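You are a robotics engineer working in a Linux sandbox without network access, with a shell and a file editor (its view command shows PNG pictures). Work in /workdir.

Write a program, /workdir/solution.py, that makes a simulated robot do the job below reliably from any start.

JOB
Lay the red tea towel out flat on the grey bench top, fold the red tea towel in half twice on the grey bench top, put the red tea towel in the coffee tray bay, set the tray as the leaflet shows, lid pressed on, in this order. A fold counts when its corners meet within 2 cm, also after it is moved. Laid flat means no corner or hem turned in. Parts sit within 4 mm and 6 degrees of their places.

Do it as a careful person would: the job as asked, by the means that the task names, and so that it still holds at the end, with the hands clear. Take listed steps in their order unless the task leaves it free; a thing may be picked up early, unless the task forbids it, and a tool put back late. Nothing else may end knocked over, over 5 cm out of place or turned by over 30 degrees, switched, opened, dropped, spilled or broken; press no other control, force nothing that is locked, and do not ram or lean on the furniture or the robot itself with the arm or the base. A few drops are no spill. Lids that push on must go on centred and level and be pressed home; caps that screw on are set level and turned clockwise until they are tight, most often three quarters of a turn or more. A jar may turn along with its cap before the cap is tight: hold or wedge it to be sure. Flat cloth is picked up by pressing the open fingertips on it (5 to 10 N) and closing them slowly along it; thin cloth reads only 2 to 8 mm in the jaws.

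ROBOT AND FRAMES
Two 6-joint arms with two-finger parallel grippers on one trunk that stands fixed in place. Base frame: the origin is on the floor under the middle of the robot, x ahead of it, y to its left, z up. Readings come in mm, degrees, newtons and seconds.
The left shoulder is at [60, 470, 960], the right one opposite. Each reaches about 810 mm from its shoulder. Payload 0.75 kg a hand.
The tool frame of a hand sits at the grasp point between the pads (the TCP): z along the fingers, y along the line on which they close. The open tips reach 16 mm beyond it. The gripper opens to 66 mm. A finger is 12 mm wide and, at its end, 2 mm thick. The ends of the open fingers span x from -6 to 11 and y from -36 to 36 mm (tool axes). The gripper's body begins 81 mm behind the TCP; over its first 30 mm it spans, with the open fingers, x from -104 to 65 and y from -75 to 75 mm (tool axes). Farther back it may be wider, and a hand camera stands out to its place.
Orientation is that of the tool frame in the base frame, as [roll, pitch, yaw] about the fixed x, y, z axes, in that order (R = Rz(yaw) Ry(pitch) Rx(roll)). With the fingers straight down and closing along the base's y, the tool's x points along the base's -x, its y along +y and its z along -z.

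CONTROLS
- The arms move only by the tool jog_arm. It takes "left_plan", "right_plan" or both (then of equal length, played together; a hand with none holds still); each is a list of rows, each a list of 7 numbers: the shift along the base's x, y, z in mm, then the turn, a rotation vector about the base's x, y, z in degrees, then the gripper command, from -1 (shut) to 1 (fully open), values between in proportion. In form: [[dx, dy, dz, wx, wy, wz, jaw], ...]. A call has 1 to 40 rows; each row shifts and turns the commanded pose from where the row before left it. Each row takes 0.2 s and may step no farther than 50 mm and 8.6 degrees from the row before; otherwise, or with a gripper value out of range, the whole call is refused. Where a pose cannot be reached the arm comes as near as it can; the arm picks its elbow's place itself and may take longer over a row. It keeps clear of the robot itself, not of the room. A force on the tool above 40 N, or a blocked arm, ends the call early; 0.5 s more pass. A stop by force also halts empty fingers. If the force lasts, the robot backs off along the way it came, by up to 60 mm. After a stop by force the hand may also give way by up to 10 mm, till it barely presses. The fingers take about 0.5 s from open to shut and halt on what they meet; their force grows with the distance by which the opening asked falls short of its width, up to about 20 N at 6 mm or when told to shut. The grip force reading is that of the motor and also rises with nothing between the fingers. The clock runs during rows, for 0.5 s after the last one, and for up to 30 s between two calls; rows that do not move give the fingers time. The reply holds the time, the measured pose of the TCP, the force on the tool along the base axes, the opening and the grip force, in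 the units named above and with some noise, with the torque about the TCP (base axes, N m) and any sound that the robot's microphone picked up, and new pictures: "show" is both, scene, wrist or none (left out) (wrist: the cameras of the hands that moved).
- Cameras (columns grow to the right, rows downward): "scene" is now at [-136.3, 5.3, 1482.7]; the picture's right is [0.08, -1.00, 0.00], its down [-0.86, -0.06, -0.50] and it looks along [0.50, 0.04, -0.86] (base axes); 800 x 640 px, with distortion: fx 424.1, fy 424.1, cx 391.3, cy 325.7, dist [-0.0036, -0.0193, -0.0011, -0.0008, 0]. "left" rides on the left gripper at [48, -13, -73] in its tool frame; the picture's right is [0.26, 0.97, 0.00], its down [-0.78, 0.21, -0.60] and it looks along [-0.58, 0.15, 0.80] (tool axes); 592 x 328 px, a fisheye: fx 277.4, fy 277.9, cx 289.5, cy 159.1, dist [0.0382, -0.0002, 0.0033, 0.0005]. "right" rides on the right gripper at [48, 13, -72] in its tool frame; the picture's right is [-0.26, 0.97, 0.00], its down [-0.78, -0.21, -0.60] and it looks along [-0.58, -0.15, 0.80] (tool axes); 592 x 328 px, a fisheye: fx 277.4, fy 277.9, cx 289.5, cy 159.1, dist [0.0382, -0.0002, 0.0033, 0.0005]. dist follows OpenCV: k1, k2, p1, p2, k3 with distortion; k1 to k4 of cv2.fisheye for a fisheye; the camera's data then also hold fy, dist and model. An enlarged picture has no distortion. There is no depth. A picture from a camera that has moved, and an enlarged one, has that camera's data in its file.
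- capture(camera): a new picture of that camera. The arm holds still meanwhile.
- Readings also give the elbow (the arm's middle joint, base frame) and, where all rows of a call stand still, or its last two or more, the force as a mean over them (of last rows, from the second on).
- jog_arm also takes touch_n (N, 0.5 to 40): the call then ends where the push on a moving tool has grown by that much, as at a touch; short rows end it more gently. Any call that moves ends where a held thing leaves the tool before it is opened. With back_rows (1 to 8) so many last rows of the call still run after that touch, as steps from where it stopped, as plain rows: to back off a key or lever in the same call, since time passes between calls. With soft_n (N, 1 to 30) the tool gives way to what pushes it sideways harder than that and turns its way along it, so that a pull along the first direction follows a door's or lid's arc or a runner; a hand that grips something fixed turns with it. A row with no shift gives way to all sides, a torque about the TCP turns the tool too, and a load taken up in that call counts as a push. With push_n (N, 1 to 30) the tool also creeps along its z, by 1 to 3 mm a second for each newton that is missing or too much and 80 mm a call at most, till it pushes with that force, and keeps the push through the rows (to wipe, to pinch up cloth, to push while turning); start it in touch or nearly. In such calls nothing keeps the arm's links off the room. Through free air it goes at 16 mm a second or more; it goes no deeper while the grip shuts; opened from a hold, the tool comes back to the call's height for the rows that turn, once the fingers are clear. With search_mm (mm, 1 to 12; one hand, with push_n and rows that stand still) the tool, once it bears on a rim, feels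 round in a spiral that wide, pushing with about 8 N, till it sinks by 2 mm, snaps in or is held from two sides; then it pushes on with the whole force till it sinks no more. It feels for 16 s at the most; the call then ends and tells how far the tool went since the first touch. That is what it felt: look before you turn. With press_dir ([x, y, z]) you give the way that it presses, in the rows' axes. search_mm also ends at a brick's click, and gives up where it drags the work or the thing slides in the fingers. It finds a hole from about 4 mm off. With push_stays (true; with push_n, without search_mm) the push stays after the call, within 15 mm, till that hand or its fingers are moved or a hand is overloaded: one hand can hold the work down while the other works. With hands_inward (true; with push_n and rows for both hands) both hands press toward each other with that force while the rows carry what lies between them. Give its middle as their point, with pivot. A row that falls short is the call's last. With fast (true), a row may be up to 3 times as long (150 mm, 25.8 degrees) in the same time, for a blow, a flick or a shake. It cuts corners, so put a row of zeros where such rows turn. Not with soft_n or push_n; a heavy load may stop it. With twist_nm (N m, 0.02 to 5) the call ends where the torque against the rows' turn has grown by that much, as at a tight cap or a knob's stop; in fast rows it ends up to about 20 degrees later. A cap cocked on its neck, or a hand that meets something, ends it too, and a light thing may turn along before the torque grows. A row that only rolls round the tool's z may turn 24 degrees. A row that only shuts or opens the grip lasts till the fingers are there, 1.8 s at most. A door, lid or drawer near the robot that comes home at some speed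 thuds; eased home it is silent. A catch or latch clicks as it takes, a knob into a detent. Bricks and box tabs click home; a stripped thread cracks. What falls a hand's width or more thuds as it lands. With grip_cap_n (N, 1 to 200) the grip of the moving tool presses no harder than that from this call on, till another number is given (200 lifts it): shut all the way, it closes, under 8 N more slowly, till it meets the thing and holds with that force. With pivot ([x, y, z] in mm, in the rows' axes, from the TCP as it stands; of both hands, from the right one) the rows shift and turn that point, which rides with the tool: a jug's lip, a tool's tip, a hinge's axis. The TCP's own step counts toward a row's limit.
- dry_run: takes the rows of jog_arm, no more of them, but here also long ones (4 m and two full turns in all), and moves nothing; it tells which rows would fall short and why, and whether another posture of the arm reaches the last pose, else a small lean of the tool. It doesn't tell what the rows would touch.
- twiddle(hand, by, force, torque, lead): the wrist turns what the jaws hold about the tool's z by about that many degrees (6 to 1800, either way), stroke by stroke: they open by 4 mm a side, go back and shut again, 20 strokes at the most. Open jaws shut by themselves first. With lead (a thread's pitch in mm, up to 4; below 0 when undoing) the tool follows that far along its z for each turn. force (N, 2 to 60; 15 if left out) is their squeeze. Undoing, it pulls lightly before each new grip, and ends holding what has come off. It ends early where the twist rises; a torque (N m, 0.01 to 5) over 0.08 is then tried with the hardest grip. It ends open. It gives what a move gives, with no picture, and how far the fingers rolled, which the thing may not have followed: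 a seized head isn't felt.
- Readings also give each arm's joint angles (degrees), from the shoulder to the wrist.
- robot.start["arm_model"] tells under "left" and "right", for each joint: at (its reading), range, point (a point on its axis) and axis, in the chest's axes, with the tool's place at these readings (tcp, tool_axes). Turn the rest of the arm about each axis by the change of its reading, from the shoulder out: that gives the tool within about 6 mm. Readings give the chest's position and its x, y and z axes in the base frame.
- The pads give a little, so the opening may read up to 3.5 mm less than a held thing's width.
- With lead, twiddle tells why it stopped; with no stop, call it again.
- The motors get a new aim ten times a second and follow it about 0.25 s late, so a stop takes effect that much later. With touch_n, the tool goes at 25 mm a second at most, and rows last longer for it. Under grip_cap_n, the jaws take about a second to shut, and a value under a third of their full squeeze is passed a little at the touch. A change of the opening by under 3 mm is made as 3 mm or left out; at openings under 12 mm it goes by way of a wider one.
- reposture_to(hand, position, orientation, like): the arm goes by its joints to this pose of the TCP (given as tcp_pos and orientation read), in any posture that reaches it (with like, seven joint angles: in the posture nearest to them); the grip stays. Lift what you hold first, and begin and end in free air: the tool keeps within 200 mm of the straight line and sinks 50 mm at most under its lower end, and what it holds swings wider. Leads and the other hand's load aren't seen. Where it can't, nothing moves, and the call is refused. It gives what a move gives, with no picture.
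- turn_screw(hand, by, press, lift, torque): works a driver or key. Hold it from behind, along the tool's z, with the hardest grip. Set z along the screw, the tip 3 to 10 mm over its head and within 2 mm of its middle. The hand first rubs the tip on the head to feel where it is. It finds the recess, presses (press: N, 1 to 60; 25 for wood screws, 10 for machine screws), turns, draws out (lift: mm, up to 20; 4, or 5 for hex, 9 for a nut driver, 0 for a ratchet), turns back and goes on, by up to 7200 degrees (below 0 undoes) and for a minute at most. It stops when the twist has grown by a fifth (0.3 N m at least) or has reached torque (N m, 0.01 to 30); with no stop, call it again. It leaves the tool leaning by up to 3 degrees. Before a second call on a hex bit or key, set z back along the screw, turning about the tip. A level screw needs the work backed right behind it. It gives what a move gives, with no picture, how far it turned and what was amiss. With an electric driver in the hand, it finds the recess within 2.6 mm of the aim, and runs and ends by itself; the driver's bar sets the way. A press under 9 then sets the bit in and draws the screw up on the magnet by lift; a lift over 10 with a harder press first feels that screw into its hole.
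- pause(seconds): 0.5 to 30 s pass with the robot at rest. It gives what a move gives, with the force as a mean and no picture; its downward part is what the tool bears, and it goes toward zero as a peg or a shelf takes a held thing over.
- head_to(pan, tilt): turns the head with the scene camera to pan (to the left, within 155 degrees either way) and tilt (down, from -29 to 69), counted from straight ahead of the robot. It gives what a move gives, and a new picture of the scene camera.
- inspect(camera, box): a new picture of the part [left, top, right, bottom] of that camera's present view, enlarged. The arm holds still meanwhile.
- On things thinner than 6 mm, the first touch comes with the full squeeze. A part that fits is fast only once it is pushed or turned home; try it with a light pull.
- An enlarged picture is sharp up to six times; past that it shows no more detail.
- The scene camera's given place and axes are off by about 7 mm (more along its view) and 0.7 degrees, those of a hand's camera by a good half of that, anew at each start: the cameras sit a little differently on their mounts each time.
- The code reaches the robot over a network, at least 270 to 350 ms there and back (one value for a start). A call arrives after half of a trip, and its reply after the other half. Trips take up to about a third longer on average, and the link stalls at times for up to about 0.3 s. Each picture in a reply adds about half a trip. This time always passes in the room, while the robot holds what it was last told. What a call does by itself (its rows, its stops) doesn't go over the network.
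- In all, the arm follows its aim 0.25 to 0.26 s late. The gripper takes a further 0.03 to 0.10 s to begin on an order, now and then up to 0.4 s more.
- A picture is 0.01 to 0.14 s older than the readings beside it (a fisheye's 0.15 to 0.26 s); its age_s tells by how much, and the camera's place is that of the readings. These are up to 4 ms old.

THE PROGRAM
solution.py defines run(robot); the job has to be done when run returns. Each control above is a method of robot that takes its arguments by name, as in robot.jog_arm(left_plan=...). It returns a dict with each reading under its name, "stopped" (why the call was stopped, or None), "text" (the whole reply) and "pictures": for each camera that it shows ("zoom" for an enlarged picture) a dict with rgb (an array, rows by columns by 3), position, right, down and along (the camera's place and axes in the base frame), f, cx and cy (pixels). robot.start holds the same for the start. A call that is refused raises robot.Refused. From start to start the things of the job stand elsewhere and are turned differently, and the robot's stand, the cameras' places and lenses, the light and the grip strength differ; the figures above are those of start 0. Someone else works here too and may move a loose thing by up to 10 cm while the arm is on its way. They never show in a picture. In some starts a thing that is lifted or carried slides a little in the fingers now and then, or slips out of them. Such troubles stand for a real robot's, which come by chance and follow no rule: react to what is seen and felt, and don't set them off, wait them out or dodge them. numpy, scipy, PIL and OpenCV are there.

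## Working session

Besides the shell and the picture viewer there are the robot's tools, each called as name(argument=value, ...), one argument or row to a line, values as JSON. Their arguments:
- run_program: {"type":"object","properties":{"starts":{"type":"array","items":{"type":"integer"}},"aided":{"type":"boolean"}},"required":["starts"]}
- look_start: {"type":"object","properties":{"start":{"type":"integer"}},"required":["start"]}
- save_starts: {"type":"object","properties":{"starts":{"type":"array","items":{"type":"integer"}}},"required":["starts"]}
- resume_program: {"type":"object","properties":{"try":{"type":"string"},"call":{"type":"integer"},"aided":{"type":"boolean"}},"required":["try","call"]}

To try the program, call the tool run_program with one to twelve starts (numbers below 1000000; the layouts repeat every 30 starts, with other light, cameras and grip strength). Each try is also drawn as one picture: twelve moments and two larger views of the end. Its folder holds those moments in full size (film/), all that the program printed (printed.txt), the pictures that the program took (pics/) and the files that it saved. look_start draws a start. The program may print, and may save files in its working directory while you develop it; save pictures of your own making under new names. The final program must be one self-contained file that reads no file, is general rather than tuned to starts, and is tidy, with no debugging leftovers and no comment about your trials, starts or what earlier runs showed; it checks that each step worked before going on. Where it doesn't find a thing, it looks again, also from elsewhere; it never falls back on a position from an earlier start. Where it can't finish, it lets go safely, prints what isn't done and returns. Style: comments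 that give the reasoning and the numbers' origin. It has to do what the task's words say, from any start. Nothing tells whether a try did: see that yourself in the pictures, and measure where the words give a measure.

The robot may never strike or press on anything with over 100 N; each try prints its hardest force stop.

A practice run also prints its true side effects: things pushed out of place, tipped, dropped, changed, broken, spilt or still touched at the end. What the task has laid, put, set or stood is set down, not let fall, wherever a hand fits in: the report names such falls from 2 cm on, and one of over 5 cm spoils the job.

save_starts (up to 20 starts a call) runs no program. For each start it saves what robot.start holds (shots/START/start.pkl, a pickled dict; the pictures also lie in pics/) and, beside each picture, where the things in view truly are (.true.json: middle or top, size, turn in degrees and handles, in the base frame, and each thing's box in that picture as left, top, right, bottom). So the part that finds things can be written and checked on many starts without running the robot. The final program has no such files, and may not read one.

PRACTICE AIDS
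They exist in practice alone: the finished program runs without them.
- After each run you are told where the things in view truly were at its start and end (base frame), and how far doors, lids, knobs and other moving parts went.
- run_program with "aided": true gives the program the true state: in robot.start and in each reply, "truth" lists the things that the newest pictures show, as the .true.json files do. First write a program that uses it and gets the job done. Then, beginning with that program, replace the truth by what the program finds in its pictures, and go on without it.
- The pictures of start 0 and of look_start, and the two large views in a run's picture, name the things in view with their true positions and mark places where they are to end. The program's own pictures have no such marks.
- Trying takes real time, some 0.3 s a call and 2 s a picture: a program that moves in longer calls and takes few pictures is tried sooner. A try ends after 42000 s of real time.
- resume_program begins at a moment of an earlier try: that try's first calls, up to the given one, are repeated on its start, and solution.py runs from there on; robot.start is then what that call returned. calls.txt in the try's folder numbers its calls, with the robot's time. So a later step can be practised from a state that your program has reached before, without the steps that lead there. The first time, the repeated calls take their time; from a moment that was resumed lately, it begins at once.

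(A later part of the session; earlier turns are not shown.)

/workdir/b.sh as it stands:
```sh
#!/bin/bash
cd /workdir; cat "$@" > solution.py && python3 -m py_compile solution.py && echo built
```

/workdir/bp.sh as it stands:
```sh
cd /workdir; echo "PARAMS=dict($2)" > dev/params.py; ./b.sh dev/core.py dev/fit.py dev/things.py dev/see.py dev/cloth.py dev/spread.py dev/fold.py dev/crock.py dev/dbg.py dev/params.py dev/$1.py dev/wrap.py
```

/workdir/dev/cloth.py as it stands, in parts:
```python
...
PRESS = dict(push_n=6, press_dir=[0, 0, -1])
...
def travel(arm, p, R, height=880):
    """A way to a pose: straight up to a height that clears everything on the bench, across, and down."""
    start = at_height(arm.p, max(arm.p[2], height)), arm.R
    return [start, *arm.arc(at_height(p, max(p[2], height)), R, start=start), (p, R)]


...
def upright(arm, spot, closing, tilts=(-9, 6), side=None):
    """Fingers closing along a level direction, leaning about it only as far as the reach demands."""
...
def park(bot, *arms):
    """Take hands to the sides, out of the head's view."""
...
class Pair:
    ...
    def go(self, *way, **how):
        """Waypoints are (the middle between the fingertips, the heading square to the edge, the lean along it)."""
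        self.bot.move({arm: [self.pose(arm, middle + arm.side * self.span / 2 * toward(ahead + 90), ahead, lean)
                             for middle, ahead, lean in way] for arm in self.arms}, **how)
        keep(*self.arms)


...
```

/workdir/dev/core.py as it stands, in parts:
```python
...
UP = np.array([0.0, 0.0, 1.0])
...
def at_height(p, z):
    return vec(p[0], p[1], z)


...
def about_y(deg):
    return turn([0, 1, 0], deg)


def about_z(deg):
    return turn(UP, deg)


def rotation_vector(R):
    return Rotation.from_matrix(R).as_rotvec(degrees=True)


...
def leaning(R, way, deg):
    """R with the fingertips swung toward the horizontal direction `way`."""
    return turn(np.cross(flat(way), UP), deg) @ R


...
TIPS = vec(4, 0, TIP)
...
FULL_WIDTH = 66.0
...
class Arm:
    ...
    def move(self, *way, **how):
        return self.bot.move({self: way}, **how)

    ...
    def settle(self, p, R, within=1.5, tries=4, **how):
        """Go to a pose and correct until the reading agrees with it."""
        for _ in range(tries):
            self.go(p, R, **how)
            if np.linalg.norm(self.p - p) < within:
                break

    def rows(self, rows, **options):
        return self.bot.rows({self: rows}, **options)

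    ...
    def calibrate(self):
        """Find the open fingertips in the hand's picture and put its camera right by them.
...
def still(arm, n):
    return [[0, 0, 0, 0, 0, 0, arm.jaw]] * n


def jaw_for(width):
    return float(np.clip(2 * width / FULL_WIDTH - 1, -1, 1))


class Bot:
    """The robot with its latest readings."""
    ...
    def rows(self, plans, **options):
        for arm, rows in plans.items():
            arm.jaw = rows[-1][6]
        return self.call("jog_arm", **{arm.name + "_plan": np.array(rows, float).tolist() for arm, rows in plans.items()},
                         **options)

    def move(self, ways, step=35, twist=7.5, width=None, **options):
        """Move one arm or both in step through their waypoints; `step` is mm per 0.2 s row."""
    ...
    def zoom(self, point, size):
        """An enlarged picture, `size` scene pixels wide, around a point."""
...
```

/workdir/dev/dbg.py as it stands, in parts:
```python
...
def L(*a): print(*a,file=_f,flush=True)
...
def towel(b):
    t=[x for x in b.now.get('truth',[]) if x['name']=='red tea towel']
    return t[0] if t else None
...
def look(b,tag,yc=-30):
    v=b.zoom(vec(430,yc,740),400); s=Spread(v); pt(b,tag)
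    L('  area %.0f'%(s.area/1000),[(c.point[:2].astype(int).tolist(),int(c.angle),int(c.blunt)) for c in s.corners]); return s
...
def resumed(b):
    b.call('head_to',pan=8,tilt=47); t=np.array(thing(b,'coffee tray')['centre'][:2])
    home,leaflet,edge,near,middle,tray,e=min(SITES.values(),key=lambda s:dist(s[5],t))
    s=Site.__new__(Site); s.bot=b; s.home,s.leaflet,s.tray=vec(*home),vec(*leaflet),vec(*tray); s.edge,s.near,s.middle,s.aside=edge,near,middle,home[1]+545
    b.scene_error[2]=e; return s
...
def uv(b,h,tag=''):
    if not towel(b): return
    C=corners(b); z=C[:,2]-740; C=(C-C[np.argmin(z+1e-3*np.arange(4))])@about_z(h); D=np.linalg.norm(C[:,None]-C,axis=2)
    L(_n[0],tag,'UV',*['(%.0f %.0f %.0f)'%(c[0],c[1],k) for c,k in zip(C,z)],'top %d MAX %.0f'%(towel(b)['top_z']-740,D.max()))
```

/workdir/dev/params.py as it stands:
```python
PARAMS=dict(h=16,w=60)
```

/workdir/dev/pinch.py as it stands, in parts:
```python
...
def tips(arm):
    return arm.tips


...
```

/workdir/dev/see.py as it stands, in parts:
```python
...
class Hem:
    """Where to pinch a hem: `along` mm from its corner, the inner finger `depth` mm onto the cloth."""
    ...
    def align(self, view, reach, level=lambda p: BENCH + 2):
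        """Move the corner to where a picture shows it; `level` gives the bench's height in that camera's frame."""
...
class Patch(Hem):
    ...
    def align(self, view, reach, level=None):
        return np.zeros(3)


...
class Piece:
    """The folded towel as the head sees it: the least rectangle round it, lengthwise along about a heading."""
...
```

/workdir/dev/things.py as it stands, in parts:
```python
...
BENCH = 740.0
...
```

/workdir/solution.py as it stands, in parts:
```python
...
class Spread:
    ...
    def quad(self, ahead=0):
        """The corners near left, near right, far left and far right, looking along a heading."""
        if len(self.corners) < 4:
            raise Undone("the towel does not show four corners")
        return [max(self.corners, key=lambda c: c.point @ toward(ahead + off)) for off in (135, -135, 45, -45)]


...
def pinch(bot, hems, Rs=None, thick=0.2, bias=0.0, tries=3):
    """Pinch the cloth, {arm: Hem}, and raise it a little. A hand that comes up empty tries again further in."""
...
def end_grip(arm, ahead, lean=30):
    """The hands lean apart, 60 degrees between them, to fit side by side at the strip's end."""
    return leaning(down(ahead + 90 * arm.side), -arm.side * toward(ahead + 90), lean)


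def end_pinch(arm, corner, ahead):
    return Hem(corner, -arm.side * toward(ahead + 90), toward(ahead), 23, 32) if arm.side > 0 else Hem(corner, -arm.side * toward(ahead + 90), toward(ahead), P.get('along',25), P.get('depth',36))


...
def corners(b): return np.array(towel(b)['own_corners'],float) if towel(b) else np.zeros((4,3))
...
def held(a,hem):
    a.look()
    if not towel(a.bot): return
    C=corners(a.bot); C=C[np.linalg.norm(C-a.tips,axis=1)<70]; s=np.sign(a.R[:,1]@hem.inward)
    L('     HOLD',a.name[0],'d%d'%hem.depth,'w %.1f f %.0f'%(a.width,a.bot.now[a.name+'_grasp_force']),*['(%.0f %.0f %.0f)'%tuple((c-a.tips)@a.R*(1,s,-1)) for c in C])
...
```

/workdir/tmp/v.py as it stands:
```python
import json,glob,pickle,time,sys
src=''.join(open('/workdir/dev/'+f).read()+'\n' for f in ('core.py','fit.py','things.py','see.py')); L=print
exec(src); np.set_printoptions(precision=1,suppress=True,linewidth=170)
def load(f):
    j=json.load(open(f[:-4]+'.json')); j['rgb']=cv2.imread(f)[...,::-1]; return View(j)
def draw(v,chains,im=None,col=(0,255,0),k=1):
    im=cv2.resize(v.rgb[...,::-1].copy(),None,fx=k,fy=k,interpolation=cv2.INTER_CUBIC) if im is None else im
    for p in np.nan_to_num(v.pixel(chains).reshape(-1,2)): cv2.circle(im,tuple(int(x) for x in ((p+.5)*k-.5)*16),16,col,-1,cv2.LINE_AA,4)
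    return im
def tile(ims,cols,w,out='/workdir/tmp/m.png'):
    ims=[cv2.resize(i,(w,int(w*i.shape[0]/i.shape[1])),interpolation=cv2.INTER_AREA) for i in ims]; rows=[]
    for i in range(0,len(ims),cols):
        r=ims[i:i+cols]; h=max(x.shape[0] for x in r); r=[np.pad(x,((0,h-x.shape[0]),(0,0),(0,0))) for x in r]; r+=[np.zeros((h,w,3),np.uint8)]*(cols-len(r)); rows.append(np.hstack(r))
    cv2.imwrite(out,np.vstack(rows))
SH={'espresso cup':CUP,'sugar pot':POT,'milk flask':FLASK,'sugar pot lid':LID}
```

```bash
cd /workdir; cat > dev/e8.py <<'E'
def run(robot):
    P.update(PARAMS)
    bot=Bot(robot); site=resumed(bot); k=Piece(site.towel(),15); uv(bot,k.ahead,'before'); arm=bot.right
    u=k.u; W=P['W']; press=dict(PRESS,push_n=P['push'])
    spot=k.middle+(k.length/2-P['back']-W/2)*u-(k.width/2-P['inset'])*k.v
    R0=upright(arm,spot,-u); L('R',R0[:,2],R0[:,0])
    def over(z,tilt=0,R=None):
        R=leaning(R0,-u,tilt) if R is None else R
        return at_height(spot,z)-R@TIPS,R
    arm.move(*travel(arm,*over(BENCH+45,-9)),width=W,step=45)
    arm.move(over(BENCH+30,-9),over(BENCH+20,-9),step=10)
    arm.rows(still(arm,6),**press); L('z',arm.tips[2])
    arm.rows([[0,0,0,*(0.8*np.cross(-u,UP)),arm.jaw]]*23,twist_nm=0.12,**press); L('level',rotation_vector(arm.R@R0.T)@np.cross(-u,UP),arm.tips[2],(arm.tips-spot)@about_z(k.ahead))
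    def s(tag):
        arm.look(); bot.zoom(at_height(k.middle,750),150); uv(bot,k.ahead,tag+' %s w%.0f'%((arm.tips-spot)@about_z(k.ahead),arm.width))
    s('down'); D=P['D']
    arm.rows(still(arm,4)+[[*(D/12*u),0,0,0,jaw_for(w)] for w in np.linspace(W,W-D,7)[1:]]+[[0,0,0,0,0,0,jaw_for(W-D)]]*2,**press); s('closed')
    arm.rows(still(arm,2)+[[*(D/12*u),0,0,0,jaw_for(w)] for w in np.linspace(W-D,W,7)[1:]]+[[0,0,0,0,0,0,jaw_for(W)]]*2,**press); s('opened')
    arm.go(arm.p+40*UP,step=8); s('up'); park(bot,arm); k=Piece(site.towel(),15); uv(bot,k.ahead,'after')
E
./bp.sh e8 "W=56,D=21,push=5,back=35,inset=25"; cat tl.sh
```

```text
built
#!/bin/bash
# tl.sh run [grep]: towel logs
for d in /workdir/runs/$1_*; do echo "#### ${d##*/}"; grep -v "torque grew\|^scene\|\^\^\|File \"solution.py\", line [0-9]*, in run\|try: _run" $d/log.txt | grep -E "${2:-.}" | sed -E 's/ +/ /g' | cut -c1-${W:-170}; done
```

resume_program(
  try="runs/104_start9",
  call=263,
  aided=true,
)

```text
start 9: the program ran to its end; ended at 471 s after 3 calls; force stops 0; side effects: none; picture: runs/108_start9/film.png
truly, at the start (base frame, mm): red tea towel middle [477.0, 296.0, 763.0], its own corners [[499.0, 344.0, 741.0], [571.0, 237.0, 761.0], [451.0, 289.0, 802.0], [436.0, 391.0, 741.0]], 27% lying open; grey bench top top [625.0, 10.0, 740.0], turned -90.0 degrees; coffee tray bay top [445.0, -17.0, 745.0], turned -90.0 degrees; espresso cup middle [315.0, -348.0, 777.0], turned -90.0 degrees; espresso cup middle [399.0, -348.0, 777.0], turned -90.0 degrees; espresso cup middle [323.0, -441.0, 777.0], turned -73.0 degrees; espresso cup middle [447.0, -428.0, 777.0], turned 95.0 degrees; sugar pot middle [483.0, -348.0, 779.0], turned -90.0 degrees; milk flask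 middle [546.0, -363.0, 786.0], turned 88.0 degrees; sugar pot lid middle [545.0, -440.0, 762.0], turned -10.0 degrees; coffee tray middle [445.0, -100.0, 755.0], turned -90.0 degrees; crockery board middle [435.0, -390.0, 744.0], turned -90.0 degrees
truly, at the end (base frame, mm): red tea towel middle [399.0, 37.0, 745.0], its own corners [[507.0, -1.0, 741.0], [495.0, 1.0, 752.0], [515.0, 10.0, 755.0], [508.0, -3.0, 743.0]], 26% lying open; grey bench top top [625.0, 10.0, 740.0], turned -90.0 degrees; coffee tray bay top [449.0, 530.0, 745.0], turned -91.0 degrees; espresso cup middle [315.0, -348.0, 777.0], turned -90.0 degrees; espresso cup middle [399.0, -348.0, 777.0], turned -90.0 degrees; espresso cup middle [323.0, -441.0, 777.0], turned -73.0 degrees; espresso cup middle [447.0, -428.0, 777.0], turned 95.0 degrees; sugar pot middle [483.0, -348.0, 779.0], turned -90.0 degrees; milk flask middle [546.0, -363.0, 786.0], turned 88.0 degrees; sugar pot lid middle [545.0, -440.0, 762.0], turned -10.0 degrees; coffee tray middle [447.0, 446.0, 755.0], turned -91.0 degrees; crockery board middle [435.0, -390.0, 744.0], turned -90.0 degrees
```

```bash
cd /workdir; cat runs/108_start9/log.txt | cut -c1-200; cat tmp/hl.py
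```

```text
   piece [407.2  46.5] 18  207 x 151 fill 0.944
3 before UV (0 0 1) (-11 6 12) (11 8 15) (0 -2 3) top 23 MAX 22
Traceback (most recent call last):
  File "solution.py", line 1866, in run
    try: _run(robot)
         ~~~~^^^^^^^
  File "solution.py", line 1850, in run
    R0=upright(arm,spot,-u); L('R',R0[:,2],R0[:,0])
  File "solution.py", line 876, in upright
    raise Undone("it lies out of reach")
<run_path>.Undone: it lies out of reach

# hl.py cols run:side:idx,idx ... -> enlarged middles of hand pictures, by (negative) index among that hand's pictures
exec(open('/workdir/tmp/v.py').read())
ims=[]
for a in sys.argv[2:]:
    d,s,ps=a.split(':')
    F=sorted(glob.glob('/workdir/runs/%s*/pics/*_%s*.png'%(d,s)),key=lambda f:int(f.split('/')[-1].split('_')[0]))
    for p in ps.split(','):
        f=F[int(p)]; im=cv2.imread(f)
        im=im[10:190,150:440] if s!='z' else cv2.resize(im,(290,232),interpolation=cv2.INTER_AREA)[26:206]
        im=(255*(cv2.resize(im,None,fx=1.1,fy=1.1,interpolation=cv2.INTER_CUBIC)/255.)**.65).astype(np.uint8); cv2.putText(im,d+' '+f.split('/')[-1][:-4],(3,16),0,.5,(0,255,255),1); ims.append(im)
tile(ims,int(sys.argv[1]),ims[0].shape[1])
```

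```bash
cd /workdir; sed -i 's/arm=bot.right/arm=bot.left/' dev/e8.py; ./bp.sh e8 "W=56,D=21,push=5,back=35,inset=25"
```

```text
built
```

resume_program(
  try="runs/104_start9",
  call=263,
  aided=true,
)

```text
start 9: the program ran to its end; ended at 505 s after 21 calls; force stops 0; side effects: none; picture: runs/109_start9/film.png
truly, at the start (base frame, mm): red tea towel middle [477.0, 296.0, 763.0], its own corners [[499.0, 344.0, 741.0], [571.0, 237.0, 761.0], [451.0, 289.0, 802.0], [436.0, 391.0, 741.0]], 27% lying open; grey bench top top [625.0, 10.0, 740.0], turned -90.0 degrees; coffee tray bay top [445.0, -17.0, 745.0], turned -90.0 degrees; espresso cup middle [315.0, -348.0, 777.0], turned -90.0 degrees; espresso cup middle [399.0, -348.0, 777.0], turned -90.0 degrees; espresso cup middle [323.0, -441.0, 777.0], turned -73.0 degrees; espresso cup middle [447.0, -428.0, 777.0], turned 95.0 degrees; sugar pot middle [483.0, -348.0, 779.0], turned -90.0 degrees; milk flask middle [546.0, -363.0, 786.0], turned 88.0 degrees; sugar pot lid middle [545.0, -440.0, 762.0], turned -10.0 degrees; coffee tray middle [445.0, -100.0, 755.0], turned -90.0 degrees; crockery board middle [435.0, -390.0, 744.0], turned -90.0 degrees
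truly, at the end (base frame, mm): red tea towel middle [415.0, 36.0, 745.0], its own corners [[524.0, 0.0, 741.0], [517.0, 2.0, 750.0], [533.0, 12.0, 751.0], [525.0, -1.0, 743.0]], 27% lying open; grey bench top top [625.0, 10.0, 740.0], turned -90.0 degrees; coffee tray bay top [449.0, 530.0, 745.0], turned -91.0 degrees; espresso cup middle [315.0, -348.0, 777.0], turned -90.0 degrees; espresso cup middle [399.0, -348.0, 777.0], turned -90.0 degrees; espresso cup middle [323.0, -441.0, 777.0], turned -73.0 degrees; espresso cup middle [447.0, -428.0, 777.0], turned 95.0 degrees; sugar pot middle [483.0, -348.0, 779.0], turned -90.0 degrees; milk flask middle [546.0, -363.0, 786.0], turned 88.0 degrees; sugar pot lid middle [545.0, -440.0, 762.0], turned -10.0 degrees; coffee tray middle [447.0, 446.0, 755.0], turned -91.0 degrees; crockery board middle [435.0, -390.0, 744.0], turned -90.0 degrees
```

```bash
cd /workdir; cat runs/109_start9/log.txt | cut -c1-200; python3 tmp/hl.py 4 109:l:-4,-3,-2,-1 109:z:-5,-4,-3,-2
```

```text
   piece [407.2  46.5] 18  207 x 151 fill 0.944
3 before UV (0 0 1) (-11 6 12) (11 8 15) (0 -2 3) top 23 MAX 22
R [ 0.  -0.1 -1. ] [-0.3  0.9 -0.2]
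z 746.6719760945405
   STOP 7 stopped in row 15 (left hand): the torque grew by the amount asked; the commanded pose is now the me
level 1.7791259342299703 743.6816005793693 [  3.2   1.3 743.7]
9 down [  3.2   1.3 743.7] w55 UV (0 0 1) (-10 5 8) (13 7 5) (0 -2 2) top 23 MAX 23
12 closed [ 10.7  -4.8 743.2] w35 UV (0 0 1) (-11 6 8) (13 7 6) (1 -1 2) top 22 MAX 24
15 opened [ 15.5  -7.2 743.7] w55 UV (0 0 1) (-10 4 7) (13 7 6) (-1 -2 2) top 22 MAX 23
18 up [ 22.8  -1.5 772.8] w56 UV (0 0 1) (-6 4 10) (12 9 11) (1 -1 3) top 22 MAX 19
   piece [423.9  45.6] 20  204 x 152 fill 0.948
21 after UV (0 0 1) (-6 4 10) (13 8 11) (1 -1 3) top 22 MAX 19
```

View /workdir/tmp/m.png

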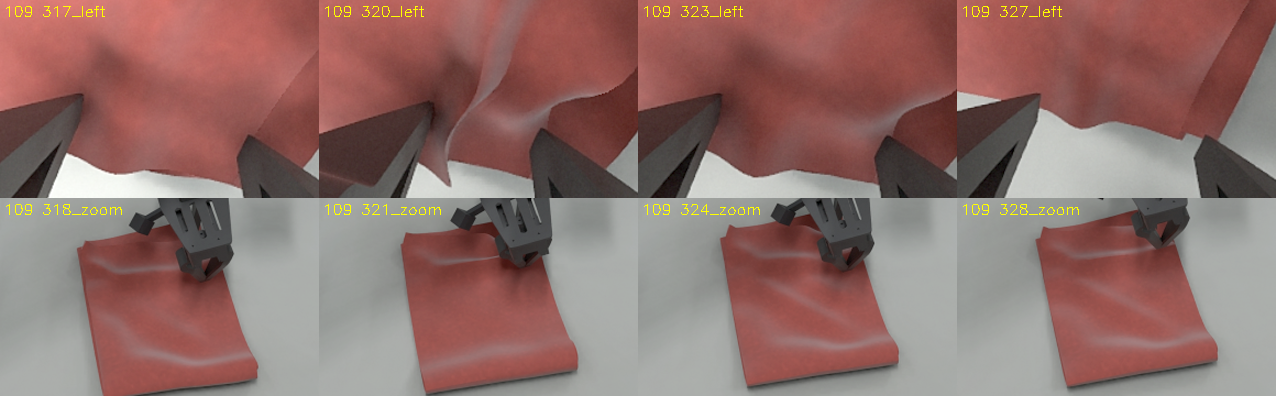

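```bash
cd /workdir; cat > dev/e8.py <<'E'
def run(robot):
    P.update(PARAMS)
    bot=Bot(robot); site=resumed(bot); k=Piece(site.towel(),15); uv(bot,k.ahead,'before'); arm=bot.left
    u=k.u; W=P['W']; press=dict(PRESS,push_n=P['push'])
    hem=Hem(k.middle+k.length/2*u-k.width/2*k.v,k.v,-u,P['inset'],0)
    spot=lambda: hem.grasp-(P['back']+W/2)*u
    R0=upright(arm,spot(),-u); L('R',R0[:,2],R0[:,0])
    def over(z,tilt=0,R=None):
        R=leaning(R0,-u,tilt) if R is None else R
        return at_height(spot(),z)-R@TIPS,R
    arm.move(*travel(arm,*over(BENCH+45,-9)),width=FULL_WIDTH,step=45); arm.calibrate(); L(hem.align(arm.look(),25,lambda p:BENCH+5))
    arm.move(over(BENCH+30,-9),over(BENCH+20,-9),step=10,width=W)
    arm.rows(still(arm,6),**press); L('z',arm.tips[2])
    arm.rows([[0,0,0,*(0.8*np.cross(-u,UP)),arm.jaw]]*23,twist_nm=0.12,**press); L('level',rotation_vector(arm.R@R0.T)@np.cross(-u,UP),arm.tips[2],(arm.tips-spot())@about_z(k.ahead))
    R,z=arm.R,arm.tips[2]
    arm.move((arm.p+20*UP,None),over(z+14,R=R),step=12); L(hem.align(arm.look(),20,lambda p:z))
    arm.settle(*over(z+8,R=R),step=8); arm.rows(still(arm,8),**press)
    def s(tag):
        arm.look(); bot.zoom(at_height(k.middle,750),150); uv(bot,k.ahead,tag+' %s w%.0f'%((arm.tips-spot())@about_z(k.ahead),arm.width))
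    s('down'); D=P['D']
    arm.rows(still(arm,4)+[[*(D/12*u),0,0,0,jaw_for(w)] for w in np.linspace(W,W-D,7)[1:]]+[[0,0,0,0,0,0,jaw_for(W-D)]]*2,**press); s('closed')
    arm.go(arm.p+15*UP,step=8); s('up'); arm.go(arm.p+25*UP,step=8); s('up'); park(bot,arm); k=Piece(site.towel(),15); uv(bot,k.ahead,'after')
E
./bp.sh e8 "W=44,D=20,push=5,back=6,inset=22"
```

```text
built
```

resume_program(
  try="runs/104_start9",
  call=263,
  aided=true,
)

```text
start 9: the program ran to its end; ended at 515 s after 28 calls; force stops 0; side effects: none; picture: runs/110_start9/film.png
truly, at the start (base frame, mm): red tea towel middle [477.0, 296.0, 763.0], its own corners [[499.0, 344.0, 741.0], [571.0, 237.0, 761.0], [451.0, 289.0, 802.0], [436.0, 391.0, 741.0]], 27% lying open; grey bench top top [625.0, 10.0, 740.0], turned -90.0 degrees; coffee tray bay top [445.0, -17.0, 745.0], turned -90.0 degrees; espresso cup middle [315.0, -348.0, 777.0], turned -90.0 degrees; espresso cup middle [399.0, -348.0, 777.0], turned -90.0 degrees; espresso cup middle [323.0, -441.0, 777.0], turned -73.0 degrees; espresso cup middle [447.0, -428.0, 777.0], turned 95.0 degrees; sugar pot middle [483.0, -348.0, 779.0], turned -90.0 degrees; milk flask middle [546.0, -363.0, 786.0], turned 88.0 degrees; sugar pot lid middle [545.0, -440.0, 762.0], turned -10.0 degrees; coffee tray middle [445.0, -100.0, 755.0], turned -90.0 degrees; crockery board middle [435.0, -390.0, 744.0], turned -90.0 degrees
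truly, at the end (base frame, mm): red tea towel middle [399.0, 37.0, 744.0], its own corners [[507.0, -2.0, 741.0], [503.0, 2.0, 750.0], [516.0, 11.0, 743.0], [507.0, -4.0, 743.0]], 27% lying open; grey bench top top [625.0, 10.0, 740.0], turned -90.0 degrees; coffee tray bay top [449.0, 530.0, 745.0], turned -91.0 degrees; espresso cup middle [315.0, -348.0, 777.0], turned -90.0 degrees; espresso cup middle [399.0, -348.0, 777.0], turned -90.0 degrees; espresso cup middle [323.0, -441.0, 777.0], turned -73.0 degrees; espresso cup middle [447.0, -428.0, 777.0], turned 95.0 degrees; sugar pot middle [483.0, -348.0, 779.0], turned -90.0 degrees; milk flask middle [546.0, -363.0, 786.0], turned 88.0 degrees; sugar pot lid middle [545.0, -440.0, 762.0], turned -10.0 degrees; coffee tray middle [447.0, 446.0, 755.0], turned -91.0 degrees; crockery board middle [435.0, -390.0, 744.0], turned -90.0 degrees
```

```bash
cd /workdir; cat runs/110_start9/log.txt | cut -c1-200; python3 tmp/hl.py 4 110:l:-4,-3,-2,-1 110:z:-5,-4,-3,-1
```

```text
   piece [407.2  46.5] 18  207 x 151 fill 0.944
3 before UV (0 0 1) (-11 6 12) (11 8 15) (0 -2 3) top 23 MAX 22
R [ 0.1 -0.2 -1. ] [-0.3  0.9 -0.3]
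[-10.4   6.    0. ]
z 746.2340377833153
   STOP 9 stopped in row 23 (left hand): the torque grew by the amount asked; the commanded pose is now the me
level 8.467615658137994 743.9951273662372 [  3.4   1.  744. ]
[ 0.  -3.2  0. ]
16 down [  1.2  -1.3 744.9] w43 UV (0 0 1) (-10 4 9) (12 8 1) (0 -2 3) top 23 MAX 24
19 closed [  8.1  -2.3 743.7] w24 UV (0 0 1) (-3 5 10) (11 8 1) (-1 -2 3) top 23 MAX 17
22 up [  8.9   2.2 746.9] w25 UV (0 0 1) (-3 5 10) (11 9 1) (-1 -2 3) top 23 MAX 17
25 up [ 10.2   1.  772.7] w25 UV (0 0 1) (-3 5 10) (13 9 3) (-1 -2 3) top 23 MAX 17
   piece [405.9  45.2] 18  203 x 152 fill 0.952
28 after UV (0 0 1) (-3 5 10) (13 10 3) (-1 -2 3) top 23 MAX 17
```

View /workdir/tmp/m.png

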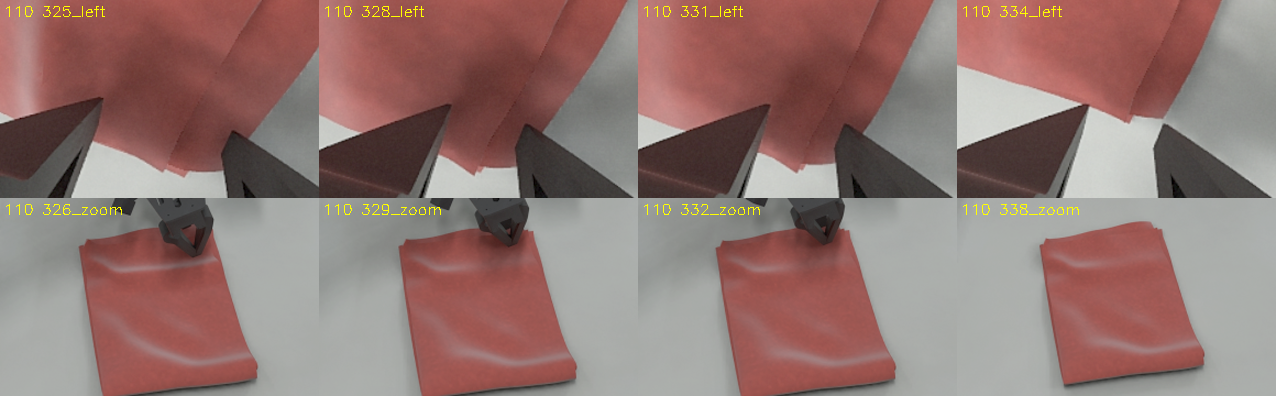

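```bash
cd /workdir
cat > dev/e9.py <<'E'
def side_look(bot,k,spots=(-.4,0,.4)):
    arm=bot.right
    for i,a in enumerate(spots):
        p=at_height(k.middle+a*k.length*k.u-(k.width/2+25)*k.v,772); R=about_z(min(k.ahead+75,85))@about_y(90+45)
        arm.move(*(travel(arm,p,R) if i==0 else [(p,R)]),width=FULL_WIDTH,step=45); arm.look()
    park(bot,arm)
def run(robot):
    P.update(PARAMS)
    bot=Bot(robot); site=resumed(bot); k=Piece(site.towel(),15); uv(bot,k.ahead,'before'); side_look(bot,k)
E
./bp.sh e9 ""
```

```text
built
```

resume_program(
  try="runs/104_start9",
  call=263,
  aided=true,
)

```text
start 9: the program ran to its end; ended at 487 s after 10 calls; force stops 0; side effects: none; picture: runs/111_start9/film.png
truly, at the start (base frame, mm): red tea towel middle [477.0, 296.0, 763.0], its own corners [[499.0, 344.0, 741.0], [571.0, 237.0, 761.0], [451.0, 289.0, 802.0], [436.0, 391.0, 741.0]], 27% lying open; grey bench top top [625.0, 10.0, 740.0], turned -90.0 degrees; coffee tray bay top [445.0, -17.0, 745.0], turned -90.0 degrees; espresso cup middle [315.0, -348.0, 777.0], turned -90.0 degrees; espresso cup middle [399.0, -348.0, 777.0], turned -90.0 degrees; espresso cup middle [323.0, -441.0, 777.0], turned -73.0 degrees; espresso cup middle [447.0, -428.0, 777.0], turned 95.0 degrees; sugar pot middle [483.0, -348.0, 779.0], turned -90.0 degrees; milk flask middle [546.0, -363.0, 786.0], turned 88.0 degrees; sugar pot lid middle [545.0, -440.0, 762.0], turned -10.0 degrees; coffee tray middle [445.0, -100.0, 755.0], turned -90.0 degrees; crockery board middle [435.0, -390.0, 744.0], turned -90.0 degrees
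truly, at the end (base frame, mm): red tea towel middle [399.0, 37.0, 745.0], its own corners [[507.0, -1.0, 741.0], [495.0, 1.0, 752.0], [515.0, 10.0, 755.0], [508.0, -3.0, 743.0]], 26% lying open; grey bench top top [625.0, 10.0, 740.0], turned -90.0 degrees; coffee tray bay top [449.0, 530.0, 745.0], turned -91.0 degrees; espresso cup middle [315.0, -348.0, 777.0], turned -90.0 degrees; espresso cup middle [399.0, -348.0, 777.0], turned -90.0 degrees; espresso cup middle [323.0, -441.0, 777.0], turned -73.0 degrees; espresso cup middle [447.0, -428.0, 777.0], turned 95.0 degrees; sugar pot middle [483.0, -348.0, 779.0], turned -90.0 degrees; milk flask middle [546.0, -363.0, 786.0], turned 88.0 degrees; sugar pot lid middle [545.0, -440.0, 762.0], turned -10.0 degrees; coffee tray middle [447.0, 446.0, 755.0], turned -91.0 degrees; crockery board middle [435.0, -390.0, 744.0], turned -90.0 degrees
```

```bash
cd /workdir; d=$(ls -d runs/* | tail -1); cat $d/log.txt | cut -c1-200; cat tmp/mont.py | head -20; python3 - <<E
import glob,cv2,numpy as np
F=sorted(glob.glob('$d/pics/*_right.png'),key=lambda f:int(f.split('/')[-1].split('_')[0]))[-3:]
cv2.imwrite('tmp/m.png',np.vstack([(255*(cv2.resize(cv2.imread(f)[60:328],None,fx=1.5,fy=1.5,interpolation=cv2.INTER_CUBIC)/255.)**.7).astype(np.uint8) for f in F]))
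E
```

```text
   piece [407.2  46.5] 18  207 x 151 fill 0.944
3 before UV (0 0 1) (-11 6 12) (11 8 15) (0 -2 3) top 23 MAX 22
import sys,cv2,numpy as np
def mont(ims,cols,w=None):
    if w: ims=[cv2.resize(i,(w,int(i.shape[0]*w/i.shape[1])),interpolation=cv2.INTER_AREA) for i in ims]
    h=max(i.shape[0] for i in ims); w=max(i.shape[1] for i in ims)
    rows=(len(ims)+cols-1)//cols
    o=np.zeros((rows*h,cols*w,3),np.uint8)
    for k,i in enumerate(ims):
        r,c=divmod(k,cols); o[r*h:r*h+i.shape[0],c*w:c*w+i.shape[1]]=i
    return o
if __name__=='__main__':
    out,cols,w=sys.argv[1],int(sys.argv[2]),int(sys.argv[3])
    ims=[]
    for f in sys.argv[4:]:
        i=cv2.imread(f); cv2.putText(i,f.split('/')[-1][:-4],(5,18),0,0.6,(0,255,255),2); ims.append(i)
    cv2.imwrite(out,mont(ims,cols,w or None))
```

View /workdir/tmp/m.png

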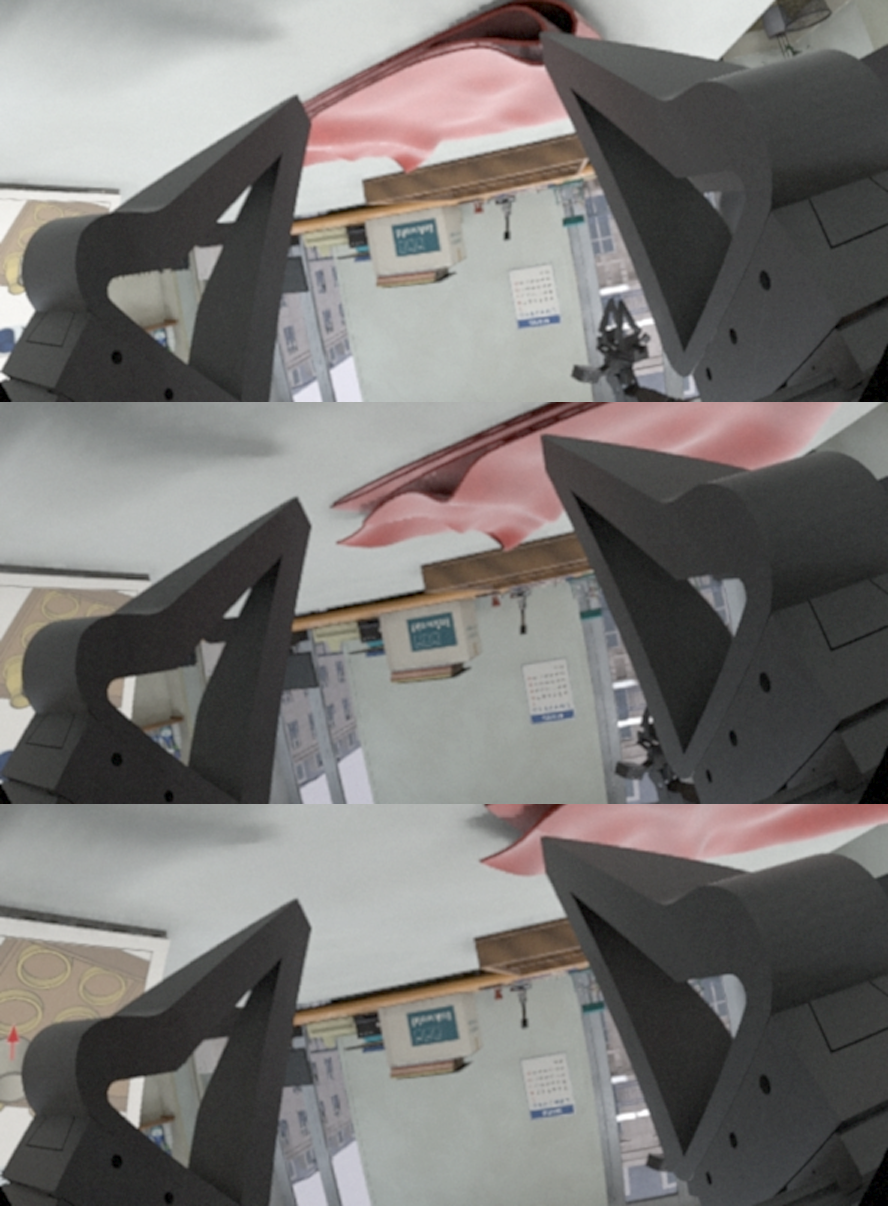

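```bash
cd /workdir; cat dev/e4.py; for r in 097 098 099 100 101 102; do echo $r $(grep -h "^PARAMS" runs/${r}_*/solution.py); grep -h "HOLD\|pinched" runs/${r}_*/log.txt | cut -c1-120; done; cat > dev/e10.py <<'E'
def run(robot):
    P.update(PARAMS)
    bot=Bot(robot); site=resumed(bot); strip=Piece(site.towel(),38); was=strip.ahead; arm=bot.right
    hem=end_pinch(arm,strip.spread.quad(was)[1].point,was)
    C=corners(bot); c=C[np.argsort(np.linalg.norm(C-at_height(hem.corner,740),axis=1))[:2]]; c=c[np.argsort(c[:,2])]; L('top-bottom',(c[1]-c[0])@about_z(was))
    try: pinch(bot,{arm:hem},{arm:end_grip(arm,was,P.get('lean',0))},P.get('thick',.2),P.get('bias',0),tries=1)
    except Undone: L('miss')
    arm.go(arm.p+40*UP); held(arm,hem)
E
```

```text
def run(robot):
    P.update(PARAMS)
    bot=Bot(robot); site=resumed(bot); arms=(bot.left,bot.right)
    strip=Piece(site.towel(),38); was=strip.ahead; pf(bot,'start')
    plans = {arm: end_pinch(arm, corner.point, was) for arm, corner in zip(arms, strip.spread.quad(was))}
    hems = {arm: hem for arm, (hem, _) in plans.items()}
    if P.get('one'): del hems[bot.left]
    for h in hems.values(): h.depth=P['depth']
    try_pinch(bot, hems, {arm: R for arm, (_, R) in plans.items()},P['thick'],P['bias']); bot.zoom((bot.left.tips+bot.right.tips)/2,110)
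097 PARAMS=dict(push=12,depth=36,thick=0.2,bias=0)
27   pinched [5.1, 2.3] [(5.3, 17.7), (2.3, 27.7)]
     HOLD l d36 w 5.3 f 18
     HOLD r d36 w 2.3 f 28 (17 -3 10) (-1 6 22)
098 PARAMS=dict(push=6,depth=36,thick=1.5,bias=0.5)
27   pinched [2.3, 2.5] [(2.3, 27.7), (2.5, 12.7)]
     HOLD l d36 w 2.3 f 28
     HOLD r d36 w 2.5 f 13 (15 5 13) (-1 5 20)
099 PARAMS=dict(push=10,depth=48,thick=1.5,bias=0)
27   pinched [8.3, 3.9] [(3.0, 14.3), (3.5, 9.9)]
     HOLD l d48 w 3.0 f 14
     HOLD r d48 w 3.5 f 10 (17 2 15) (-9 5 25)
100 PARAMS=dict(push=8,depth=36,thick=0.2,bias=0,steps=1,one=1)
101 PARAMS=dict(push=8,depth=36,thick=0.2,bias=-2.5,steps=1,one=1)
102 PARAMS=dict(push=8,depth=42,along=14,thick=1,bias=0)
27   pinched [2.8, 1.6] [(2.5, 27.9), (1.2, 27.7)]
     HOLD l d32 w 2.5 f 28
     HOLD r d42 w 1.2 f 28 (8 6 9) (-17 -27 -3)
```

```bash
cd /workdir; ./bp.sh e10 "push=7,depth=28,along=22,thick=1.5,bias=0.3"
```

```text
built
```

resume_program(
  try="runs/094_start9",
  call=214,
  aided=true,
)

```text
start 9: the program ran to its end; ended at 423 s after 19 calls; force stops 0; side effects: ct towel is still touched; picture: runs/112_start9/film.png
truly, at the start (base frame, mm): red tea towel middle [477.0, 296.0, 763.0], its own corners [[499.0, 344.0, 741.0], [571.0, 237.0, 761.0], [451.0, 289.0, 802.0], [436.0, 391.0, 741.0]], 27% lying open; grey bench top top [625.0, 10.0, 740.0], turned -90.0 degrees; coffee tray bay top [445.0, -17.0, 745.0], turned -90.0 degrees; espresso cup middle [315.0, -348.0, 777.0], turned -90.0 degrees; espresso cup middle [399.0, -348.0, 777.0], turned -90.0 degrees; espresso cup middle [323.0, -441.0, 777.0], turned -73.0 degrees; espresso cup middle [447.0, -428.0, 777.0], turned 95.0 degrees; sugar pot middle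 [483.0, -348.0, 779.0], turned -90.0 degrees; milk flask middle [546.0, -363.0, 786.0], turned 88.0 degrees; sugar pot lid middle [545.0, -440.0, 762.0], turned -10.0 degrees; coffee tray middle [445.0, -100.0, 755.0], turned -90.0 degrees; crockery board middle [435.0, -390.0, 744.0], turned -90.0 degrees
truly, at the end (base frame, mm): red tea towel middle [501.0, 85.0, 751.0], its own corners [[704.0, 127.0, 741.0], [383.0, -48.0, 815.0], [383.0, -48.0, 817.0], [704.0, 125.0, 742.0]], 49% lying open; grey bench top top [625.0, 10.0, 740.0], turned -90.0 degrees; coffee tray bay top [449.0, 530.0, 745.0], turned -91.0 degrees; espresso cup middle [315.0, -348.0, 777.0], turned -90.0 degrees; espresso cup middle [399.0, -348.0, 777.0], turned -90.0 degrees; espresso cup middle [323.0, -441.0, 777.0], turned -73.0 degrees; espresso cup middle [447.0, -428.0, 777.0], turned 95.0 degrees; sugar pot middle [483.0, -348.0, 779.0], turned -90.0 degrees; sugar pot lid middle [545.0, -440.0, 762.0], turned -10.0 degrees; crockery board middle [435.0, -390.0, 744.0], turned -90.0 degrees; coffee tray middle [447.0, 446.0, 755.0], turned -91.0 degrees; leaflet middle [763.0, -198.0, 873.0], turned -91.0 degrees
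```

```bash
cd /workdir; ./bp.sh e10 "push=7,depth=34,along=22,thick=1.5,bias=0.3"
```

```text
built
```

resume_program(
  try="runs/094_start9",
  call=214,
  aided=true,
)

```text
start 9: the program ran to its end; ended at 422 s after 19 calls; force stops 0; side effects: ct towel is still touched; picture: runs/113_start9/film.png
truly, at the start (base frame, mm): red tea towel middle [477.0, 296.0, 763.0], its own corners [[499.0, 344.0, 741.0], [571.0, 237.0, 761.0], [451.0, 289.0, 802.0], [436.0, 391.0, 741.0]], 27% lying open; grey bench top top [625.0, 10.0, 740.0], turned -90.0 degrees; coffee tray bay top [445.0, -17.0, 745.0], turned -90.0 degrees; espresso cup middle [315.0, -348.0, 777.0], turned -90.0 degrees; espresso cup middle [399.0, -348.0, 777.0], turned -90.0 degrees; espresso cup middle [323.0, -441.0, 777.0], turned -73.0 degrees; espresso cup middle [447.0, -428.0, 777.0], turned 95.0 degrees; sugar pot middle [483.0, -348.0, 779.0], turned -90.0 degrees; milk flask middle [546.0, -363.0, 786.0], turned 88.0 degrees; sugar pot lid middle [545.0, -440.0, 762.0], turned -10.0 degrees; coffee tray middle [445.0, -100.0, 755.0], turned -90.0 degrees; crockery board middle [435.0, -390.0, 744.0], turned -90.0 degrees
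truly, at the end (base frame, mm): red tea towel middle [499.0, 82.0, 752.0], its own corners [[700.0, 127.0, 741.0], [391.0, -48.0, 798.0], [385.0, -41.0, 820.0], [700.0, 125.0, 742.0]], 47% lying open; grey bench top top [625.0, 10.0, 740.0], turned -90.0 degrees; coffee tray bay top [449.0, 530.0, 745.0], turned -91.0 degrees; espresso cup middle [315.0, -348.0, 777.0], turned -90.0 degrees; espresso cup middle [399.0, -348.0, 777.0], turned -90.0 degrees; espresso cup middle [323.0, -441.0, 777.0], turned -73.0 degrees; espresso cup middle [447.0, -428.0, 777.0], turned 95.0 degrees; sugar pot middle [483.0, -348.0, 779.0], turned -90.0 degrees; crockery board middle [435.0, -390.0, 744.0], turned -90.0 degrees; leaflet middle [763.0, -198.0, 873.0], turned -91.0 degrees; coffee tray middle [447.0, 446.0, 755.0], turned -91.0 degrees
```

```bash
cd /workdir; ./tl.sh 112; ./tl.sh 113; python3 tmp/hl.py 4 112:r:-4,-3,-2,-1 113:r:-4,-3,-2,-1
```

```text
#### 112_start9
 piece [505.9 99.4] 30 403 x 149 fill 0.978
top-bottom [-0.9 6.3 7. ]
 r shift [ 2.8 -14.6] [-1.5 2.6] level 2.3 z 739 off [-0.6 -0. -0.3]
16 pinched [2.3] [(2.3, 8.1)]
 HOLD r d28 w 2.3 f 8 (6 1 15) (6 1 17)
 HOLD r d28 w 2.3 f 8 (6 0 15) (6 1 17)
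#### 113_start9
 piece [505.9 99.4] 30 403 x 149 fill 0.978
top-bottom [-0.9 6.3 7. ]
 r shift [ 2.4 -16. ] [-0.7 3.1] level 1.8 z 740 off [0.4 1. 0.1]
16 pinched [3.5] [(3.2, 17.8)]
 HOLD r d34 w 3.2 f 18 (10 -2 3) (2 -0 24)
 HOLD r d34 w 3.2 f 18 (11 -2 3) (2 -1 25)
```

View /workdir/tmp/m.png

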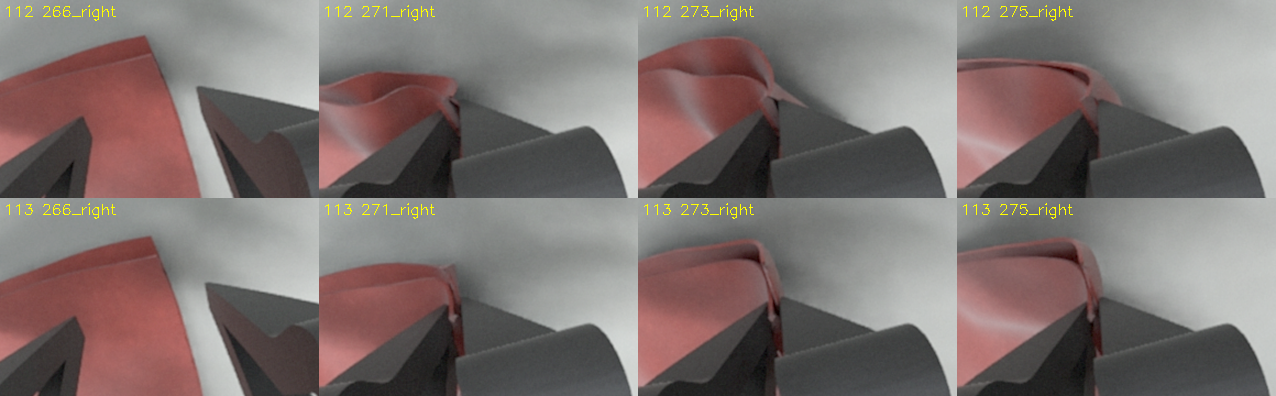

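```bash
cd /workdir; ./bp.sh e10 "push=7,depth=25,along=22,thick=1.5,bias=0.3"
```

```text
built
```

resume_program(
  try="runs/094_start9",
  call=214,
  aided=true,
)

```text
start 9: the program ran to its end; ended at 423 s after 19 calls; force stops 0; side effects: ct towel is still touched; picture: runs/114_start9/film.png
truly, at the start (base frame, mm): red tea towel middle [477.0, 296.0, 763.0], its own corners [[499.0, 344.0, 741.0], [571.0, 237.0, 761.0], [451.0, 289.0, 802.0], [436.0, 391.0, 741.0]], 27% lying open; grey bench top top [625.0, 10.0, 740.0], turned -90.0 degrees; coffee tray bay top [445.0, -17.0, 745.0], turned -90.0 degrees; espresso cup middle [315.0, -348.0, 777.0], turned -90.0 degrees; espresso cup middle [399.0, -348.0, 777.0], turned -90.0 degrees; espresso cup middle [323.0, -441.0, 777.0], turned -73.0 degrees; espresso cup middle [447.0, -428.0, 777.0], turned 95.0 degrees; sugar pot middle [483.0, -348.0, 779.0], turned -90.0 degrees; milk flask middle [546.0, -363.0, 786.0], turned 88.0 degrees; sugar pot lid middle [545.0, -440.0, 762.0], turned -10.0 degrees; coffee tray middle [445.0, -100.0, 755.0], turned -90.0 degrees; crockery board middle [435.0, -390.0, 744.0], turned -90.0 degrees
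truly, at the end (base frame, mm): red tea towel middle [499.0, 86.0, 750.0], its own corners [[701.0, 128.0, 741.0], [381.0, -49.0, 811.0], [383.0, -51.0, 814.0], [701.0, 125.0, 742.0]], 49% lying open; grey bench top top [625.0, 10.0, 740.0], turned -90.0 degrees; coffee tray bay top [449.0, 530.0, 745.0], turned -91.0 degrees; espresso cup middle [315.0, -348.0, 777.0], turned -90.0 degrees; espresso cup middle [399.0, -348.0, 777.0], turned -90.0 degrees; espresso cup middle [323.0, -441.0, 777.0], turned -73.0 degrees; espresso cup middle [447.0, -428.0, 777.0], turned 95.0 degrees; sugar pot middle [483.0, -348.0, 779.0], turned -90.0 degrees; crockery board middle [435.0, -390.0, 744.0], turned -90.0 degrees; coffee tray middle [447.0, 446.0, 755.0], turned -91.0 degrees; leaflet middle [763.0, -198.0, 873.0], turned -91.0 degrees
```

```bash
cd /workdir; ./bp.sh e10 "push=7,depth=31,along=22,thick=1.5,bias=0.3"
```

```text
built
```

resume_program(
  try="runs/094_start9",
  call=214,
  aided=true,
)

```text
start 9: the program ran to its end; ended at 425 s after 21 calls; force stops 0; side effects: ct towel is still touched; picture: runs/115_start9/film.png
truly, at the start (base frame, mm): red tea towel middle [477.0, 296.0, 763.0], its own corners [[499.0, 344.0, 741.0], [571.0, 237.0, 761.0], [451.0, 289.0, 802.0], [436.0, 391.0, 741.0]], 27% lying open; grey bench top top [625.0, 10.0, 740.0], turned -90.0 degrees; coffee tray bay top [445.0, -17.0, 745.0], turned -90.0 degrees; espresso cup middle [315.0, -348.0, 777.0], turned -90.0 degrees; espresso cup middle [399.0, -348.0, 777.0], turned -90.0 degrees; espresso cup middle [323.0, -441.0, 777.0], turned -73.0 degrees; espresso cup middle [447.0, -428.0, 777.0], turned 95.0 degrees; sugar pot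 middle [483.0, -348.0, 779.0], turned -90.0 degrees; milk flask middle [546.0, -363.0, 786.0], turned 88.0 degrees; sugar pot lid middle [545.0, -440.0, 762.0], turned -10.0 degrees; coffee tray middle [445.0, -100.0, 755.0], turned -90.0 degrees; crockery board middle [435.0, -390.0, 744.0], turned -90.0 degrees
truly, at the end (base frame, mm): red tea towel middle [503.0, 84.0, 749.0], its own corners [[703.0, 130.0, 741.0], [390.0, -52.0, 799.0], [387.0, -49.0, 812.0], [704.0, 128.0, 742.0]], 49% lying open; grey bench top top [625.0, 10.0, 740.0], turned -90.0 degrees; coffee tray bay top [449.0, 530.0, 745.0], turned -91.0 degrees; espresso cup middle [315.0, -348.0, 777.0], turned -90.0 degrees; espresso cup middle [399.0, -348.0, 777.0], turned -90.0 degrees; espresso cup middle [323.0, -441.0, 777.0], turned -73.0 degrees; espresso cup middle [447.0, -428.0, 777.0], turned 95.0 degrees; sugar pot middle [483.0, -348.0, 779.0], turned -90.0 degrees; crockery board middle [435.0, -390.0, 744.0], turned -90.0 degrees; leaflet middle [763.0, -198.0, 873.0], turned -91.0 degrees; coffee tray middle [447.0, 446.0, 755.0], turned -91.0 degrees
```

```bash
cd /workdir; ./bp.sh e10 "push=7,depth=28,along=22,thick=1.5,bias=0.3"
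```

```text
built
```

resume_program(
  try="runs/095_start0",
  call=216,
  aided=true,
)

```text
start 0: the program ran to its end; ended at 442 s after 19 calls; force stops 0; side effects: ct towel is still touched; picture: runs/116_start0/film.png
truly, at the start (base frame, mm): red tea towel middle [454.0, 464.0, 760.0], its own corners [[468.0, 531.0, 741.0], [540.0, 422.0, 748.0], [477.0, 410.0, 784.0], [369.0, 550.0, 741.0]], 27% lying open; grey bench top top [625.0, 160.0, 740.0], turned -90.0 degrees; coffee tray bay top [445.0, 133.0, 745.0], turned -90.0 degrees; espresso cup middle [314.0, -205.0, 777.0], turned -88.0 degrees; espresso cup middle [398.0, -202.0, 777.0], turned -88.0 degrees; espresso cup middle [584.0, -310.0, 777.0], turned 0.0 degrees; espresso cup middle [396.0, -332.0, 775.0], turned -52.0 degrees; sugar pot middle [482.0, -199.0, 779.0], turned -88.0 degrees; milk flask middle [617.0, -209.0, 782.0], turned -23.0 degrees; sugar pot lid middle [485.0, -283.0, 762.0], turned -88.0 degrees; coffee tray middle [445.0, 50.0, 755.0], turned -90.0 degrees
truly, at the end (base frame, mm): red tea towel middle [498.0, 154.0, 750.0], its own corners [[686.0, 240.0, 741.0], [427.0, -7.0, 803.0], [426.0, -5.0, 805.0], [677.0, 243.0, 743.0]], 48% lying open; grey bench top top [625.0, 160.0, 740.0], turned -90.0 degrees; coffee tray bay top [439.0, 674.0, 745.0], turned -97.0 degrees; espresso cup middle [314.0, -205.0, 777.0], turned -88.0 degrees; espresso cup middle [398.0, -202.0, 777.0], turned -88.0 degrees; espresso cup middle [584.0, -310.0, 777.0], turned 0.0 degrees; espresso cup middle [396.0, -332.0, 775.0], turned -52.0 degrees; sugar pot middle [482.0, -199.0, 779.0], turned -88.0 degrees; milk flask middle [617.0, -209.0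, 782.0], turned -23.0 degrees; sugar pot lid middle [485.0, -283.0, 762.0], turned -88.0 degrees; crockery board middle [436.0, -243.0, 744.0], turned -88.0 degrees; leaflet middle [755.0, -30.0, 873.0], turned -90.0 degrees; coffee tray middle [429.0, 591.0, 755.0], turned -97.0 degrees
```

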